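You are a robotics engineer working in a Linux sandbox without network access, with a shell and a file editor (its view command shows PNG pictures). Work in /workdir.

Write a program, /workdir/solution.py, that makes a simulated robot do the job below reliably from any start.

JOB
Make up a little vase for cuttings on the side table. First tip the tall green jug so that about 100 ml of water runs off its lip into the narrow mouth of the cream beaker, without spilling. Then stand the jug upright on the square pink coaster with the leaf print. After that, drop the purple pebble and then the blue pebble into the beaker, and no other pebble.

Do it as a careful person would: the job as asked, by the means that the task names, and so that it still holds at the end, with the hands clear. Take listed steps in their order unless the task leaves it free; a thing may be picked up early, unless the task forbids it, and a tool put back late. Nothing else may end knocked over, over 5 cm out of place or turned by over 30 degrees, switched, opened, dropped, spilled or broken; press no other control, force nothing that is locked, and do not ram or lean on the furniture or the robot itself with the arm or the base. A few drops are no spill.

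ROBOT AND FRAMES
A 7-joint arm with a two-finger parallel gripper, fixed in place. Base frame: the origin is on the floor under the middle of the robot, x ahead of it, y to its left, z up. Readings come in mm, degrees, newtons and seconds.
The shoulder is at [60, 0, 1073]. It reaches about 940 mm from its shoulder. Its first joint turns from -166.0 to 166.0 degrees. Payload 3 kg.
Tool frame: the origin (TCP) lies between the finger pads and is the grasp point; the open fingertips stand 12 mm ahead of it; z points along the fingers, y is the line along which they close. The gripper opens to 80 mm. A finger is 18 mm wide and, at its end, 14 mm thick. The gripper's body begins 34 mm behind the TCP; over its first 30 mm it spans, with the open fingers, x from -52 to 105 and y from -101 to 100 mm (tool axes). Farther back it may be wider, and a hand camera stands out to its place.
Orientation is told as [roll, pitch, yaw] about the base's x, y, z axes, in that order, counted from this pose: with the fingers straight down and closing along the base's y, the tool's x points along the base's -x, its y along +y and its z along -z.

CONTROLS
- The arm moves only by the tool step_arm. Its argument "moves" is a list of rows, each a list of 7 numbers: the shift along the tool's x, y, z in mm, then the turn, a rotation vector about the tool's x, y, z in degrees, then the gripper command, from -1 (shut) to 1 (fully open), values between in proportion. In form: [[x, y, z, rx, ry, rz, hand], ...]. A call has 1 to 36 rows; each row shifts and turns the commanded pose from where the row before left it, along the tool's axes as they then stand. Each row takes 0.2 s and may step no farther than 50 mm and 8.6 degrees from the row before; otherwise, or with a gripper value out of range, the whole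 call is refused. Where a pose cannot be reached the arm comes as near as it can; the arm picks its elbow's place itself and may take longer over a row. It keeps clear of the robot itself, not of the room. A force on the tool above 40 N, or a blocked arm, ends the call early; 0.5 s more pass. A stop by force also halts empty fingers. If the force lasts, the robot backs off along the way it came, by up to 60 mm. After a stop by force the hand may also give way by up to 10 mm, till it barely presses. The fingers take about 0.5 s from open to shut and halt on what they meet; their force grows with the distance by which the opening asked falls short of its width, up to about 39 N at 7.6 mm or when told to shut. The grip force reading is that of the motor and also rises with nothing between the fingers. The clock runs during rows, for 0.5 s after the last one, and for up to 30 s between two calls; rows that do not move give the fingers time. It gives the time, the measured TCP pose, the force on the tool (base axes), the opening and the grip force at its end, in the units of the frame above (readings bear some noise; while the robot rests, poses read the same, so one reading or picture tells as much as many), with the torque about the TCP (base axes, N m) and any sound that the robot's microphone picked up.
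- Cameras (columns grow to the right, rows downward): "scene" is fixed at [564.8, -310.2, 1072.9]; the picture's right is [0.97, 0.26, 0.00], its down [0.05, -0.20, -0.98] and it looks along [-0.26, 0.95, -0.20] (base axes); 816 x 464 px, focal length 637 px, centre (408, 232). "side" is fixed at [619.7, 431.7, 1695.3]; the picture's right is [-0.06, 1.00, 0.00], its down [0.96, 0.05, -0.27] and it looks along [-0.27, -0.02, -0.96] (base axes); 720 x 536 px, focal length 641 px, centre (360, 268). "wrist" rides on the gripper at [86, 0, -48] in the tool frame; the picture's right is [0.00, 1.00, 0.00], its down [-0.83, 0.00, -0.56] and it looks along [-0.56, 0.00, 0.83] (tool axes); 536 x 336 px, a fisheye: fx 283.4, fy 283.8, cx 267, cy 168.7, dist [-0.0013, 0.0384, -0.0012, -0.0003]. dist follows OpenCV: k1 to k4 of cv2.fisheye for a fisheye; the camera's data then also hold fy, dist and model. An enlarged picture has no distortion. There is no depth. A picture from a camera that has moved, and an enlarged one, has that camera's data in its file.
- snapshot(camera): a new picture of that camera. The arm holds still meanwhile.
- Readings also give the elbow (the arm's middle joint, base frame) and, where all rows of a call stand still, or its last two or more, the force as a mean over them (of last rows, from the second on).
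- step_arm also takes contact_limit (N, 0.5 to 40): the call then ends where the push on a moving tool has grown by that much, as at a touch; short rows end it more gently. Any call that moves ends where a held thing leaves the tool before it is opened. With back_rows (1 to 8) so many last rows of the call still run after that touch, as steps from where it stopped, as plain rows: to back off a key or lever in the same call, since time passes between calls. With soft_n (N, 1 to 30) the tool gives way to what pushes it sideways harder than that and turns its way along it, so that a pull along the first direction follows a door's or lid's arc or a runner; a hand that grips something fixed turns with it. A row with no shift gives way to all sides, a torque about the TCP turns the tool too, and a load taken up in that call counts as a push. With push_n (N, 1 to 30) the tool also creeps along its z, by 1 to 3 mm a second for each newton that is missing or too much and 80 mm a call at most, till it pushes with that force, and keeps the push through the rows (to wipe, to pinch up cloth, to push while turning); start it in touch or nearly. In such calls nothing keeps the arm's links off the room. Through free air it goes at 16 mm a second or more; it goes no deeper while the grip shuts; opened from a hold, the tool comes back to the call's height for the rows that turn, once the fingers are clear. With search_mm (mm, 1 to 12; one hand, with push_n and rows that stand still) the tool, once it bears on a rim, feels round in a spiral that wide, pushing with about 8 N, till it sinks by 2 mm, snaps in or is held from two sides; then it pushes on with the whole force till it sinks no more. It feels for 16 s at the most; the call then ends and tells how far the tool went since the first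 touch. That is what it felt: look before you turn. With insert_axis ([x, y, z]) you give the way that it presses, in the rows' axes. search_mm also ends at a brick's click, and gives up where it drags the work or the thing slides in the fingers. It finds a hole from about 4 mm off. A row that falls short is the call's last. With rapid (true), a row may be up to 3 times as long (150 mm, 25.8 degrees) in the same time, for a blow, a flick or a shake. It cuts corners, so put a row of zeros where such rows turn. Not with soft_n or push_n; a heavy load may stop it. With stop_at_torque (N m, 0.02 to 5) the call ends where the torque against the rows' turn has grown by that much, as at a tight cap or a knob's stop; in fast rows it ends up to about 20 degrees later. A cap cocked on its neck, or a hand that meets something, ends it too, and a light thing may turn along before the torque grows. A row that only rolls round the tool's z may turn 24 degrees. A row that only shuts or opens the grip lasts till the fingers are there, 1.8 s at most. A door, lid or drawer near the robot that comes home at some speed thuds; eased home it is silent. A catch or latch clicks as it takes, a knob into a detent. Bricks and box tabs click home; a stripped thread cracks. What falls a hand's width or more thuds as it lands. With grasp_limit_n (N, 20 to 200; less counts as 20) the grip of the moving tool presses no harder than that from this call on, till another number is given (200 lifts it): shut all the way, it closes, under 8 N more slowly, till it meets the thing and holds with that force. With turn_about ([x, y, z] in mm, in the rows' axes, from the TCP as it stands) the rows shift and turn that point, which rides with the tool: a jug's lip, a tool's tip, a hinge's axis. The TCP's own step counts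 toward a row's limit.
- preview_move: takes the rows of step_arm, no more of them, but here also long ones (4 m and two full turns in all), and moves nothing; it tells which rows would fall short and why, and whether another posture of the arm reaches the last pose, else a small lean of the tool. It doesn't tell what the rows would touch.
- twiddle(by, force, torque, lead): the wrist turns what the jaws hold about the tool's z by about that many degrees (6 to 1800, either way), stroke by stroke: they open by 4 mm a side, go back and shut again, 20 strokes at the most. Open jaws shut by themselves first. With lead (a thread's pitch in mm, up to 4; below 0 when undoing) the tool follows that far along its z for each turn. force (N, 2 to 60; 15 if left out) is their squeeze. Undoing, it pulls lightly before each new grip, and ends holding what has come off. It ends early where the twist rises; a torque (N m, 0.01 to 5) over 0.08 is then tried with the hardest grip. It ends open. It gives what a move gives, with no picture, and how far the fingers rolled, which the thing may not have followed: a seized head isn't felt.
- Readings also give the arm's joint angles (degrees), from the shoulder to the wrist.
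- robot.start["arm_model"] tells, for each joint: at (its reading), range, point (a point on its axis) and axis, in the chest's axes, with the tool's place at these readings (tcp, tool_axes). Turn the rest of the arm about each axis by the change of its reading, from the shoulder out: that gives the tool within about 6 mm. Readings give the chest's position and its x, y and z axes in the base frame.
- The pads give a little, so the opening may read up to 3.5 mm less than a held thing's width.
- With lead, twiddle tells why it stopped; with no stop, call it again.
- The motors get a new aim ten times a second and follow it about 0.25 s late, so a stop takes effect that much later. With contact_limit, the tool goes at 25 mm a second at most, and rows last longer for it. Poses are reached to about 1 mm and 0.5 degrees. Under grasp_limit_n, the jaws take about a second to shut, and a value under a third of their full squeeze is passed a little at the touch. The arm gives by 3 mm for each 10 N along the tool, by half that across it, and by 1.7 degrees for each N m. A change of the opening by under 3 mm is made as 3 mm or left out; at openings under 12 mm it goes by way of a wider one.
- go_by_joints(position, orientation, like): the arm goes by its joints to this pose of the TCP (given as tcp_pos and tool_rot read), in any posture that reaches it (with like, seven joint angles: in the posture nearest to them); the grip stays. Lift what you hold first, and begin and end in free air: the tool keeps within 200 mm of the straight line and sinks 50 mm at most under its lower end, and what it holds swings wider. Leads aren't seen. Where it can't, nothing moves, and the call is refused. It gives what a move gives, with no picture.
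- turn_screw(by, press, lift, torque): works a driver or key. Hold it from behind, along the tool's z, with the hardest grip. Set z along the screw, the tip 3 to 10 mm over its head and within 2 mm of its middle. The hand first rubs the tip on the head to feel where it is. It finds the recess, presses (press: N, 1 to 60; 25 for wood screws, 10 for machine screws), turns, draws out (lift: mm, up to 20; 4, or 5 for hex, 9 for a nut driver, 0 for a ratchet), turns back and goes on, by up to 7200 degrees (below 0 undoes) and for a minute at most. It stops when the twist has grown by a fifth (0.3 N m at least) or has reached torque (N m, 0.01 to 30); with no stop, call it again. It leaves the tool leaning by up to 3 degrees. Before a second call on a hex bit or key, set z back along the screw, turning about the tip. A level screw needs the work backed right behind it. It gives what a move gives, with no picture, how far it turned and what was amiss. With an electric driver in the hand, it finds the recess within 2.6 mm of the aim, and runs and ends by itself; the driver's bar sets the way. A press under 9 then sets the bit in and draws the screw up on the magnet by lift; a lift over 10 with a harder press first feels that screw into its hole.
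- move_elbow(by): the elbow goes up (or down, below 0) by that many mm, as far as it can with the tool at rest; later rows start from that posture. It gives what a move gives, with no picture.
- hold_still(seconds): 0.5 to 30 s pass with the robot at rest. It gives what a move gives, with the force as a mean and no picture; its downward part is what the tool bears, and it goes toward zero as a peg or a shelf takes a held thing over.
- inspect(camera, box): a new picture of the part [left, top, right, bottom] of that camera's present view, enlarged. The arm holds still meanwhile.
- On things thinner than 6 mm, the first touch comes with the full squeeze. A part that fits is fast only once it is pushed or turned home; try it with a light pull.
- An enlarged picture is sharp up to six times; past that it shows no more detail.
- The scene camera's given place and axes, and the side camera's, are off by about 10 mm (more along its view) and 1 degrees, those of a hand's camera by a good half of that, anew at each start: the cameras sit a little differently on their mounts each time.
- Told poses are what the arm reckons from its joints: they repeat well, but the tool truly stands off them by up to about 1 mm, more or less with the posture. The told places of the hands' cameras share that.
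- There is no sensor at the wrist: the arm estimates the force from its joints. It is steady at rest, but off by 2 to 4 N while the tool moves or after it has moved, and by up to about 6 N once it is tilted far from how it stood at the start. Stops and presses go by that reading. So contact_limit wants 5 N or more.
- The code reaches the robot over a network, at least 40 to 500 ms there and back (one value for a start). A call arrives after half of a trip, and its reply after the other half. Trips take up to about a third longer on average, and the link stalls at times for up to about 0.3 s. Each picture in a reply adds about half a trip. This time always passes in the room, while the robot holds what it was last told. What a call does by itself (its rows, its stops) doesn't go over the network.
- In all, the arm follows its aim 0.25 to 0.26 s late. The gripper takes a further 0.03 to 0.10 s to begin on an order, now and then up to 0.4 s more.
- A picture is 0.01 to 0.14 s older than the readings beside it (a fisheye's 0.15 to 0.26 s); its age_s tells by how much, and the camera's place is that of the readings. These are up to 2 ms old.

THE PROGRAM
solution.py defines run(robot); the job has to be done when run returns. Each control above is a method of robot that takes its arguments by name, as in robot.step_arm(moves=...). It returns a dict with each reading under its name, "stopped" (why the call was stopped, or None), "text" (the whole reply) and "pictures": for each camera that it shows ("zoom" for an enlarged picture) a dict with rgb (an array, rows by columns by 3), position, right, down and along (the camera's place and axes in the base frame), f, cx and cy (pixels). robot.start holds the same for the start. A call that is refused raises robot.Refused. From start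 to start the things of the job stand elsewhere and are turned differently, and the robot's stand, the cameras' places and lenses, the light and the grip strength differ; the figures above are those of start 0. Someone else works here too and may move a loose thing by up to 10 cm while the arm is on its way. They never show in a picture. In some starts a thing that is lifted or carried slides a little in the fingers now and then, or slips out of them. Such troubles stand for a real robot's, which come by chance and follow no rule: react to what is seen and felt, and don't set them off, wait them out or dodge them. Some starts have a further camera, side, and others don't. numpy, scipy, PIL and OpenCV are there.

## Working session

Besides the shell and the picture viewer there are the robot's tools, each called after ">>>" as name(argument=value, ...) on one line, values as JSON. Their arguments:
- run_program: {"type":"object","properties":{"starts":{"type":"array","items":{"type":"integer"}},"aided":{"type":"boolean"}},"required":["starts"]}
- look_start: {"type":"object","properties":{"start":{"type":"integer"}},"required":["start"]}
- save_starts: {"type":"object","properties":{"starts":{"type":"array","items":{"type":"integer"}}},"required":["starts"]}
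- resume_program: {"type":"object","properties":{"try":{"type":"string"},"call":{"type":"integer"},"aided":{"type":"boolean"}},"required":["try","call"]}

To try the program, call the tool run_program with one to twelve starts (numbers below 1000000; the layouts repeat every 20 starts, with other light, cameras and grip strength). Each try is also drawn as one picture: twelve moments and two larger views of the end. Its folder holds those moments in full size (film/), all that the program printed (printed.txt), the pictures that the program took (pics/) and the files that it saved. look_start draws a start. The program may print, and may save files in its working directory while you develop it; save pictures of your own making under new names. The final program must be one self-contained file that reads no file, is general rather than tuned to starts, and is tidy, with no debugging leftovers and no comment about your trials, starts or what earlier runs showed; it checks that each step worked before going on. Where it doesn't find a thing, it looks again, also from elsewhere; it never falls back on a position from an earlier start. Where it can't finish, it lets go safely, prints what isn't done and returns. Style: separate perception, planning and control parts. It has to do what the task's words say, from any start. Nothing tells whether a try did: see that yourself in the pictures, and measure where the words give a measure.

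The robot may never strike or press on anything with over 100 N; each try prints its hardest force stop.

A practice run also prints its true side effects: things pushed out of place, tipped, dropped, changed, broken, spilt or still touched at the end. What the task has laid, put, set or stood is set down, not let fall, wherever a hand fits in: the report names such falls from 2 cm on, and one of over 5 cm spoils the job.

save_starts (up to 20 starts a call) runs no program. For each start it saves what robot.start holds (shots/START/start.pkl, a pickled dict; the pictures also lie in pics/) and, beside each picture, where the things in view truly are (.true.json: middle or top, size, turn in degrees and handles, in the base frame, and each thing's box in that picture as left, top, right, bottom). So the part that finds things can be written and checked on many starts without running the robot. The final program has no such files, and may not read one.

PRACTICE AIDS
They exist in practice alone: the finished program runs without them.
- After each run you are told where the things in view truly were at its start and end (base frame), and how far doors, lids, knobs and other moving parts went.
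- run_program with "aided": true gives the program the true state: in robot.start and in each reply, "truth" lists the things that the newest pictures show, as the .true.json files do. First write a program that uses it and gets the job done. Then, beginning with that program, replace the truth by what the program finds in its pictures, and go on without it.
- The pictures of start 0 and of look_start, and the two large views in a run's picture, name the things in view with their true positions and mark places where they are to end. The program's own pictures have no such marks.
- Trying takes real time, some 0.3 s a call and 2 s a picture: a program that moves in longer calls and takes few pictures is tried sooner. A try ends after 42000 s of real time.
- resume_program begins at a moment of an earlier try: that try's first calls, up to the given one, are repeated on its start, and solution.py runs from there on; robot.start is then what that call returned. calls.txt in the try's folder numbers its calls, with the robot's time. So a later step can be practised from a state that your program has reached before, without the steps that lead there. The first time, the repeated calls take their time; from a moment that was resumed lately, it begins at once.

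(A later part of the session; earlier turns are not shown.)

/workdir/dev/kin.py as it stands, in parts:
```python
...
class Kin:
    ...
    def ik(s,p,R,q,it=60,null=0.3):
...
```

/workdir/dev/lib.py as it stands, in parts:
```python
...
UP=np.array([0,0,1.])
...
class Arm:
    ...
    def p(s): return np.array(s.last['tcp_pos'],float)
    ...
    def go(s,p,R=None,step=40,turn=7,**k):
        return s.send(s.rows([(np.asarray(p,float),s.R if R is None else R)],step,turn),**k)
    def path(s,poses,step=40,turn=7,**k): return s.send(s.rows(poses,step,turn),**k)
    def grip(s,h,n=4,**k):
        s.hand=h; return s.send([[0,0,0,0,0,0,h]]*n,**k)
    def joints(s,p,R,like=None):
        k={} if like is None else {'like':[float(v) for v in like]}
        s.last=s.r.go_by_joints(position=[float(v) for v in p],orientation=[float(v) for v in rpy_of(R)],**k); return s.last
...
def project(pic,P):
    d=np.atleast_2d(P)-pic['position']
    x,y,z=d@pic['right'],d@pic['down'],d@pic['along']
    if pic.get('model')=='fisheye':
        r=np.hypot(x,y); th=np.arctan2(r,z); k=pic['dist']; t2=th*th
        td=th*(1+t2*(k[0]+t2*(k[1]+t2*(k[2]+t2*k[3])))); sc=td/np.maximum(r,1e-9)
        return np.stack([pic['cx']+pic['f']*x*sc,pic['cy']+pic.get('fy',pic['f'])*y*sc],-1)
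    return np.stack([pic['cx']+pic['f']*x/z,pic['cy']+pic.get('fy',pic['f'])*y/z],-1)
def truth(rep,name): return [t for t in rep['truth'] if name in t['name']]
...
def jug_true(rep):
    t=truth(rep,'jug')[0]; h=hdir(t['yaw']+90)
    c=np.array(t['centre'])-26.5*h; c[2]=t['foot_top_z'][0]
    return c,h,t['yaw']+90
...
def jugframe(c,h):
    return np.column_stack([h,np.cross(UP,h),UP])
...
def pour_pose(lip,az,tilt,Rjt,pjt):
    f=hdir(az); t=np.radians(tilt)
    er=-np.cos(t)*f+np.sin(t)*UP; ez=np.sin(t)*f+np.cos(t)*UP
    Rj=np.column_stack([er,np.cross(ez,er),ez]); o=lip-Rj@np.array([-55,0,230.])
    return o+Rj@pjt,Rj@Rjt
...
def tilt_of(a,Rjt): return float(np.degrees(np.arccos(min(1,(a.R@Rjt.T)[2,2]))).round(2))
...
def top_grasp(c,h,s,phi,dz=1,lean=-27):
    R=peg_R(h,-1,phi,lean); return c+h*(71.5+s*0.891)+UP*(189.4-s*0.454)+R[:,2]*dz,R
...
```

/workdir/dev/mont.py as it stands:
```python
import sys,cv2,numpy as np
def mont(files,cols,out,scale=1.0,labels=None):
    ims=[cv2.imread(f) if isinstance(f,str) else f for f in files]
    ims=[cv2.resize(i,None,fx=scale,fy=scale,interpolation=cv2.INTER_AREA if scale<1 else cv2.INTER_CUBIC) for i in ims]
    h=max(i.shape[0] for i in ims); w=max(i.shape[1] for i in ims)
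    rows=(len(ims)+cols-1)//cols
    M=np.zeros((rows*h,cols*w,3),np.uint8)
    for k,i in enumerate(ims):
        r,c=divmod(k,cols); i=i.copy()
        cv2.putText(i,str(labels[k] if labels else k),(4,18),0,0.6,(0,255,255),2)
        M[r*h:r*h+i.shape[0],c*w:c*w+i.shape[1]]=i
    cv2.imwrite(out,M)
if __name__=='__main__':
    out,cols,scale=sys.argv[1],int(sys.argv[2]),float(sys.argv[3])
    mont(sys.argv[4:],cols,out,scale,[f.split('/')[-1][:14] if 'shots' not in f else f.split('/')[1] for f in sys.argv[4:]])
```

```bash
cd /workdir
cat >> dev/lib.py <<'E'
def startno(): return int(os.getcwd().split('start')[-1])
def yield_of(a,Rjt,pjt):
    r=a.r.snapshot(camera='wrist'); t=truth(r,'jug')[0]; Rj=a.R@Rjt.T; o=a.p-Rj@pjt; c=o+Rj@np.array([26.5,0,115])
    return '%.0f/%d dc%s o%.1f'%(tilt_of(a,Rjt),t['tilt'],(Rj.T@(np.array(t['centre'])-c)).round().astype(int).tolist(),a.last['opening'])
E
cat > solution.py <<'E'
import sys,os
sys.path.insert(0,'/workdir/dev')
from lib import *
from kin import Kin
def run(robot):
    a=Arm(robot); K=Kin(robot.start); rep=robot.start
    phi={15:45,2:38,0:30}[startno()]
    first=True
    for s in (20,24,28,32):
        c,h,ha=jug_true(rep)
        g,R=top_grasp(c,h,s,phi,-2); z=R[:,2]; gi,_=top_grasp(c,h,14,phi,-2)
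        if first:
            a.hand=-0.15; a.go(np.array([350,250,1120.]))
            q,e,m=K.ik(g-z*70+UP*150,R,[0,45,20,125,90,95,-100]); a.joints(g-z*70+UP*150,R,q); first=False
        a.path([(gi-z*70,R),(gi,R)],step=20); a.grip(-0.55,2); a.go(g,R,step=5)
        c2,h2,ha2=jug_true(robot.snapshot(camera='wrist'))
        a.grip(-1,8,grasp_limit_n=20)
        c3,h3,ha3=jug_true(robot.snapshot(camera='wrist'))
        print('s',s,'phi',phi,'moved',(jugframe(c,h).T@(c2-c)).round(),ha2-ha,(jugframe(c,h).T@(c3-c)).round(),ha3-ha,'F',a.last['gripper_force'])
        Rj=jugframe(c3,h3); Rjt=Rj.T@a.R; pjt=Rj.T@(a.p-c3); p0,R0_=a.p,a.R
        a.go(a.p+UP*100,step=15); up=yield_of(a,Rjt,pjt)
        lip=c-h*110+UP*230
        a.path([pour_pose(lip,ha+180,t,Rjt,pjt) for t in (45,60,70,78)],turn=5); print('   up',up,'| tipped',yield_of(a,Rjt,pjt))
        a.path([pour_pose(lip,ha+180,t,Rjt,pjt) for t in (60,45)]+[(p0+UP*100,R0_)],turn=5)
        a.go(p0,R0_,step=12); a.grip(-0.15); a.path([(gi,R),(gi-z*70,R)],step=20)
        rep=robot.snapshot(camera='side')
E
```

```text
(no output)
```

>>> run_program(starts=[15,2,0], aided=true)

```text
start 15: the program ran to its end; ended at 115 s after 62 calls; force stops 1, the hardest at 49 N; side effects: enamel jug is still touched; enamel jug was dropped, not set down; picture: runs/020_start15/film.png
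truly, at the start (base frame, mm): enamel jug middle [509.0, 268.0, 805.0], turned 135.0 degrees; stoneware beaker middle [445.0, 385.0, 732.0], turned 125.0 degrees; printed coaster middle [656.0, 365.0, 692.0], turned -130.0 degrees; polished pebble middle [354.0, 344.0, 699.0], turned -15.0 degrees; polished pebble middle [301.0, 402.0, 699.0], turned -56.0 degrees; polished pebble middle [457.0, 527.0, 699.0], turned -135.0 degrees
truly, at the end (base frame, mm): enamel jug middle [412.0, 227.0, 805.0], turned 136.0 degrees; stoneware beaker middle [445.0, 385.0, 732.0], turned 125.0 degrees; printed coaster middle [656.0, 365.0, 692.0], turned -130.0 degrees; polished pebble middle [354.0, 344.0, 699.0], turned -15.0 degrees; polished pebble middle [301.0, 402.0, 699.0], turned -56.0 degrees; side table middle [485.0, 372.0, 347.0], turned -135.0 degrees; polished pebble middle [457.0, 527.0, 699.0], turned -135.0 degrees
s 20 phi 45 moved [0. 0. 0.] 0.0 [0. 0. 0.] 0.0 F 20.9
   up 1/3 dc[4, -1, -2] o12.2 | tipped 77/76 dc[-2, 1, 1] o12.2
s 24 phi 45 moved [0. 0. 0.] 0.0 [0. 0. 0.] -1.0 F 21.2
   up 1/4 dc[4, 0, -3] o12.9 | tipped 77/76 dc[-1, 2, 2] o12.2
s 28 phi 45 moved [2. 2. 0.] -2.0 [2. 2. 0.] -2.0 F 20.9
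   up 1/6 dc[6, 0, -5] o13.7 | tipped 77/76 dc[-2, -1, 1] o12.2
s 32 phi 45 moved [4. 7. 0.] -8.0 [4. 7. 0.] -8.0 F 21.5
   up 0/14 dc[15, -1, -15] o15.6 | tipped 78/69 dc[-10, -4, 13] o14.1
STOP stopped in row 2: the held thing left the tool; the commanded pose is now the measured one
STOP stopped in row 2: the force on the tool passed its limit at 49 N (the readings are from after the stop); the commanded pose is now the measured one

start 2: the program ran to its end; ended at 110 s after 62 calls; force stops 2, the hardest at 50 N; side effects: enamel jug is still touched; picture: runs/020_start2/film.png
truly, at the start (base frame, mm): enamel jug middle [546.0, 364.0, 805.0], turned 135.0 degrees; stoneware beaker middle [451.0, 487.0, 732.0], turned 99.0 degrees; printed coaster middle [657.0, 520.0, 692.0], turned -28.0 degrees; polished pebble middle [386.0, 407.0, 699.0], turned -89.0 degrees; polished pebble middle [352.0, 460.0, 699.0], turned -138.0 degrees
truly, at the end (base frame, mm): enamel jug middle [462.0, 325.0, 805.0], turned 136.0 degrees; stoneware beaker middle [451.0, 487.0, 732.0], turned 99.0 degrees; printed coaster middle [657.0, 520.0, 692.0], turned -28.0 degrees; polished pebble middle [386.0, 407.0, 699.0], turned -89.0 degrees; polished pebble middle [352.0, 460.0, 699.0], turned -138.0 degrees; side table middle [522.0, 467.0, 347.0], turned -135.0 degrees; polished pebble middle [494.0, 623.0, 699.0], turned -135.0 degrees
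s 20 phi 38 moved [0. 0. 0.] 0.0 [0. 0. 0.] 0.0 F 19.4
   up 0/5 dc[6, -2, -4] o13.3 | tipped 77/75 dc[-2, 0, 3] o12.2
s 24 phi 38 moved [0. 0. 0.] 0.0 [0. 0. 0.] 0.0 F 19.8
   up 0/5 dc[5, -1, -6] o13.3 | tipped 77/75 dc[-2, -1, 2] o12.2
s 28 phi 38 moved [1. 0. 0.] -1.0 [1. 1. 0.] -2.0 F 20.0
   up 1/6 dc[6, -1, -5] o13.6 | tipped 77/74 dc[-2, 1, 4] o12.6
s 32 phi 38 moved [3. 8. 0.] -7.0 [3. 8. 0.] -7.0 F 19.1
   up 0/9 dc[11, -1, -10] o14.3 | tipped 77/73 dc[-3, -4, 5] o13.3
STOP stopped in row 2: the held thing left the tool; the commanded pose is now the measured one
STOP stopped in row 1: the force on the tool passed its limit at 50 N (the readings are from after the stop); the commanded pose is now the measured one
STOP stopped in row 2: the force on the tool passed its limit at 50 N (the readings are from after the stop); the commanded pose is now the measured one

start 0: the program ran to its end; ended at 114 s after 62 calls; force stops 0; side effects: none; picture: runs/020_start0/film.png
truly, at the start (base frame, mm): enamel jug middle [512.0, 413.0, 805.0], turned 135.0 degrees; stoneware beaker middle [415.0, 521.0, 732.0], turned 84.0 degrees; printed coaster middle [647.0, 566.0, 692.0], turned -70.0 degrees; polished pebble middle [340.0, 421.0, 699.0], turned -94.0 degrees; polished pebble middle [286.0, 482.0, 699.0], turned 102.0 degrees
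truly, at the end (base frame, mm): enamel jug middle [495.0, 393.0, 805.0], turned 147.0 degrees; stoneware beaker middle [415.0, 521.0, 732.0], turned 84.0 degrees; printed coaster middle [647.0, 566.0, 692.0], turned -70.0 degrees; polished pebble middle [340.0, 421.0, 699.0], turned -94.0 degrees; polished pebble middle [286.0, 482.0, 699.0], turned 102.0 degrees; side table middle [489.0, 517.0, 347.0], turned -135.0 degrees; polished pebble middle [460.0, 672.0, 699.0], turned -135.0 degrees
s 20 phi 30 moved [0. 0. 0.] 0.0 [-1. -1.  0.] 0.0 F 19.3
   up 1/7 dc[9, 0, -7] o14.0 | tipped 78/70 dc[-9, 2, 9] o14.6
s 24 phi 30 moved [0. 0. 0.] 0.0 [0. 0. 0.] 0.0 F 19.3
STOP stopped in row 7: the held thing left the tool; the commanded pose is now the measured one
   up 1/48 dc[45, -17, -24] o0.0 | tipped 78/53 dc[-15, 11, 29] o0.0
s 28 phi 30 moved [0. 0. 0.] 0.0 [1. 1. 0.] -1.0 F 19.4
   up 1/10 dc[12, -1, -10] o15.0 | tipped 77/72 dc[-5, 0, 5] o13.2
s 32 phi 30 moved [ 4.  3. -2.] -2.0 [ 3.  4. -1.] -2.0 F 19.0
STOP stopped in row 7: the held thing left the tool; the commanded pose is now the measured one
   up 1/47 dc[46, -18, -26] o0.0 | tipped 78/52 dc[-12, 9, 30] o0.0
```

```bash
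cd /workdir
python3 dev/mont.py tmp/a.png 4 0.58 $(for s in $(seq 0 19); do echo shots/$s/pics/000_scene.png; done)
```

```text
(no output)
```

View /workdir/tmp/a.png

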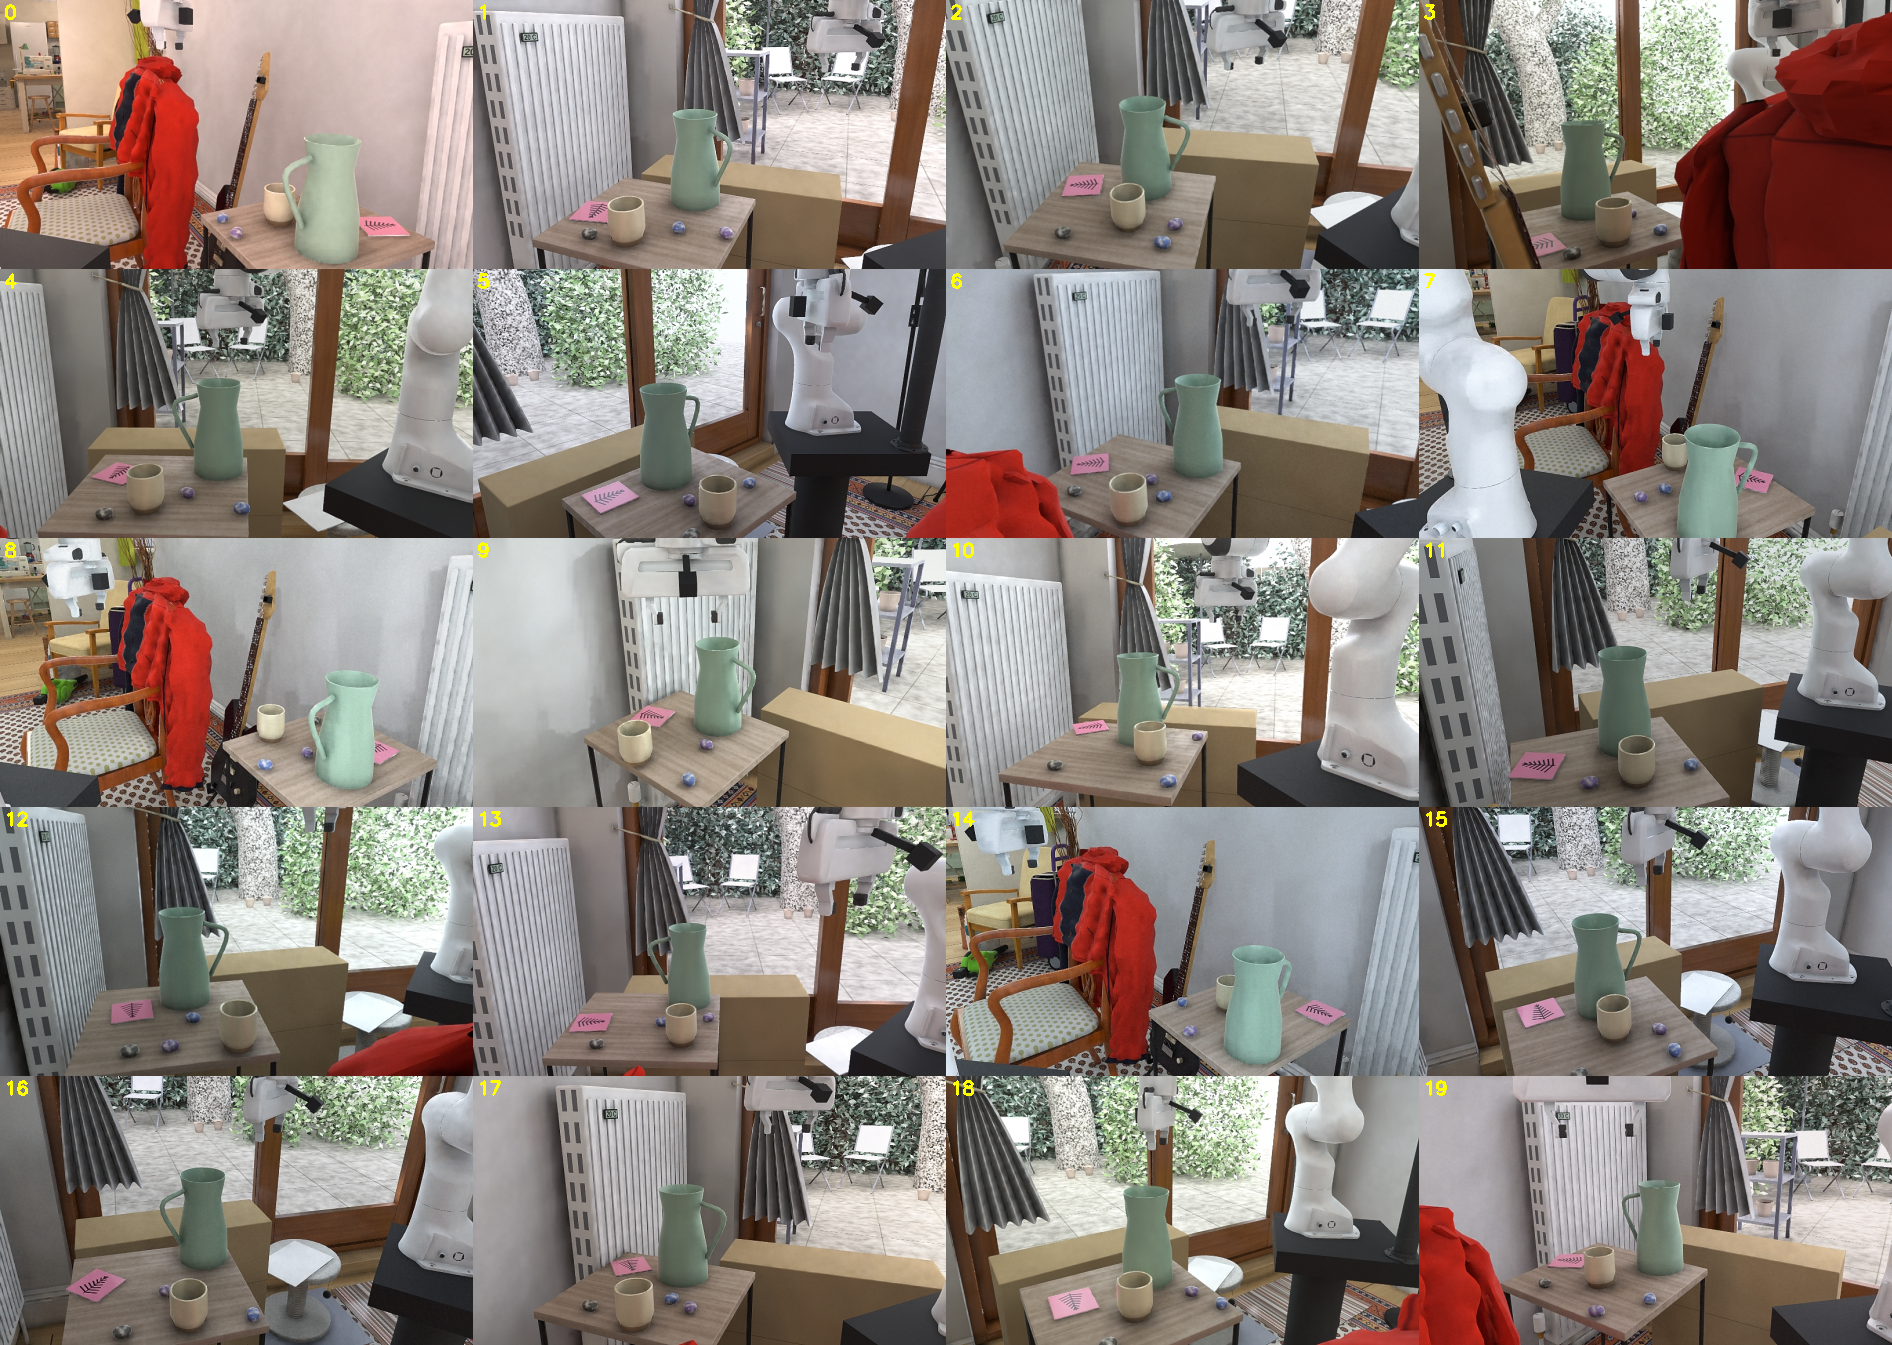

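```bash
cd /workdir; python3 - <<'E'
import pickle,numpy as np,sys,cv2,json
sys.path.insert(0,'dev')
from lib import *
from mont import mont
ims=[]
for s,cam in ((15,'scene'),(5,'scene'),(0,'side'),(3,'side')):
    st=pickle.load(open('shots/%d/start.pkl'%s,'rb')); p=st['pictures'][cam]; im=p['rgb'][...,::-1].copy()
    for x in range(-300,301,100):
        for y in range(-300,301,100):
            u=project(p,[x,y,740])[0]; cv2.circle(im,tuple(int(v) for v in u),2,(0,255,0),-1)
            if x>=100: cv2.putText(im,'%d,%d'%(x/100,y/100),tuple(int(v) for v in u),0,0.35,(0,255,255))
    ims.append(im)
mont(ims,2,'tmp/a.png')
for s in range(20):
    T=sum([json.load(open('shots/%d/pics/000_%s.true.json'%(s,c)))['things'] for c in ('scene','side','wrist')],[])
    rep={'truth':T}; c,h,ha=jug_true(rep); b=np.array(truth(rep,'beaker')[0]['centre']); k=np.array(truth(rep,'coaster')[0]['centre'])
    P={tuple(t['centre']) for t in truth(rep,'pebble')}; P=np.array(list(P))
    d=lambda a,b:int(np.hypot(*(a-b)[:2])); S=np.array([60,0,0]); rad=np.degrees(np.arctan2(c[1],c[0]-60))
    st=pickle.load(open('shots/%d/start.pkl'%s,'rb'))
    print(s,'J',d(c,S),int(rad),'h-rad',int((ha-rad)%360),'B',d(b,S),'C',d(k,S),'JB',d(c,b),'BC',d(b,k),'JC',d(c,k),'pebB',sorted(d(p,b) for p in P),'pebC',min(d(p,k) for p in P),'pebJ',min(d(p,c) for p in P),'tcp',[int(v) for v in st['tcp_pos']])
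E
```

```text
0 J 638 42 h-rad 182 B 630 C 815 JB 146 BC 236 JC 177 pebB [125, 134] pebC 339 pebJ 191 tcp [142, 520, 1105]
1 J 634 35 h-rad 169 B 696 C 822 JB 236 BC 156 JC 248 pebB [110, 208] pebC 219 pebJ 157 tcp [457, 28, 1035]
2 J 633 37 h-rad 187 B 624 C 791 JB 154 BC 208 JC 165 pebB [102, 103] pebC 293 pebJ 180 tcp [459, 168, 1012]
3 J 659 0 h-rad 180 B 711 C 837 JB 206 BC 157 JC 218 pebB [104, 140] pebC 241 pebJ 122 tcp [357, 328, 1085]
4 J 471 34 h-rad 14 B 610 C 710 JB 237 BC 184 JC 249 pebB [94, 200] pebC 211 pebJ 153 tcp [479, 196, 1014]
5 J 482 29 h-rad 195 B 516 C 632 JB 220 BC 254 JC 151 pebB [76, 86, 160] pebC 181 pebJ 135 tcp [175, 377, 1047]
6 J 604 42 h-rad 0 B 672 C 860 JB 260 BC 258 JC 281 pebB [90, 137] pebC 188 pebJ 140 tcp [419, 269, 1067]
7 J 427 24 h-rad 13 B 493 C 623 JB 270 BC 215 JC 239 pebB [83, 127, 182] pebC 157 pebJ 166 tcp [257, 409, 1037]
8 J 736 35 h-rad 189 B 683 C 863 JB 222 BC 264 JC 134 pebB [120, 143] pebC 171 pebJ 102 tcp [47, 427, 1052]
9 J 629 28 h-rad 196 B 651 C 773 JB 247 BC 197 JC 186 pebB [80, 150, 166] pebC 139 pebJ 116 tcp [345, 379, 1059]
10 J 529 31 h-rad 193 B 435 C 711 JB 152 BC 305 JC 182 pebB [121, 170] pebC 334 pebJ 156 tcp [484, 5, 1010]
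11 J 590 43 h-rad 275 B 622 C 797 JB 150 BC 224 JC 209 pebB [98, 124] pebC 140 pebJ 177 tcp [351, 334, 1056]
12 J 751 39 h-rad 185 B 672 C 877 JB 248 BC 287 JC 138 pebB [136, 141] pebC 154 pebJ 115 tcp [329, 424, 1117]
13 J 647 22 h-rad 27 B 597 C 854 JB 225 BC 264 JC 287 pebB [99, 123] pebC 190 pebJ 132 tcp [111, 407, 1088]
14 J 616 42 h-rad 2 B 704 C 871 JB 175 BC 243 JC 254 pebB [131, 163] pebC 363 pebJ 151 tcp [6, 409, 1099]
15 J 548 31 h-rad 193 B 544 C 698 JB 128 BC 211 JC 150 pebB [99, 142, 145] pebC 256 pebJ 182 tcp [374, 337, 1052]
16 J 581 24 h-rad 37 B 630 C 825 JB 256 BC 256 JC 275 pebB [111, 132] pebC 168 pebJ 177 tcp [433, 218, 1043]
17 J 622 37 h-rad 187 B 633 C 777 JB 234 BC 281 JC 155 pebB [108, 118] pebC 225 pebJ 133 tcp [377, 203, 1071]
18 J 552 39 h-rad 277 B 649 C 748 JB 162 BC 150 JC 199 pebB [146, 190] pebC 270 pebJ 138 tcp [478, 280, 1029]
19 J 581 38 h-rad 13 B 649 C 814 JB 184 BC 182 JC 261 pebB [145, 154] pebC 315 pebJ 201 tcp [105, 530, 1080]
```

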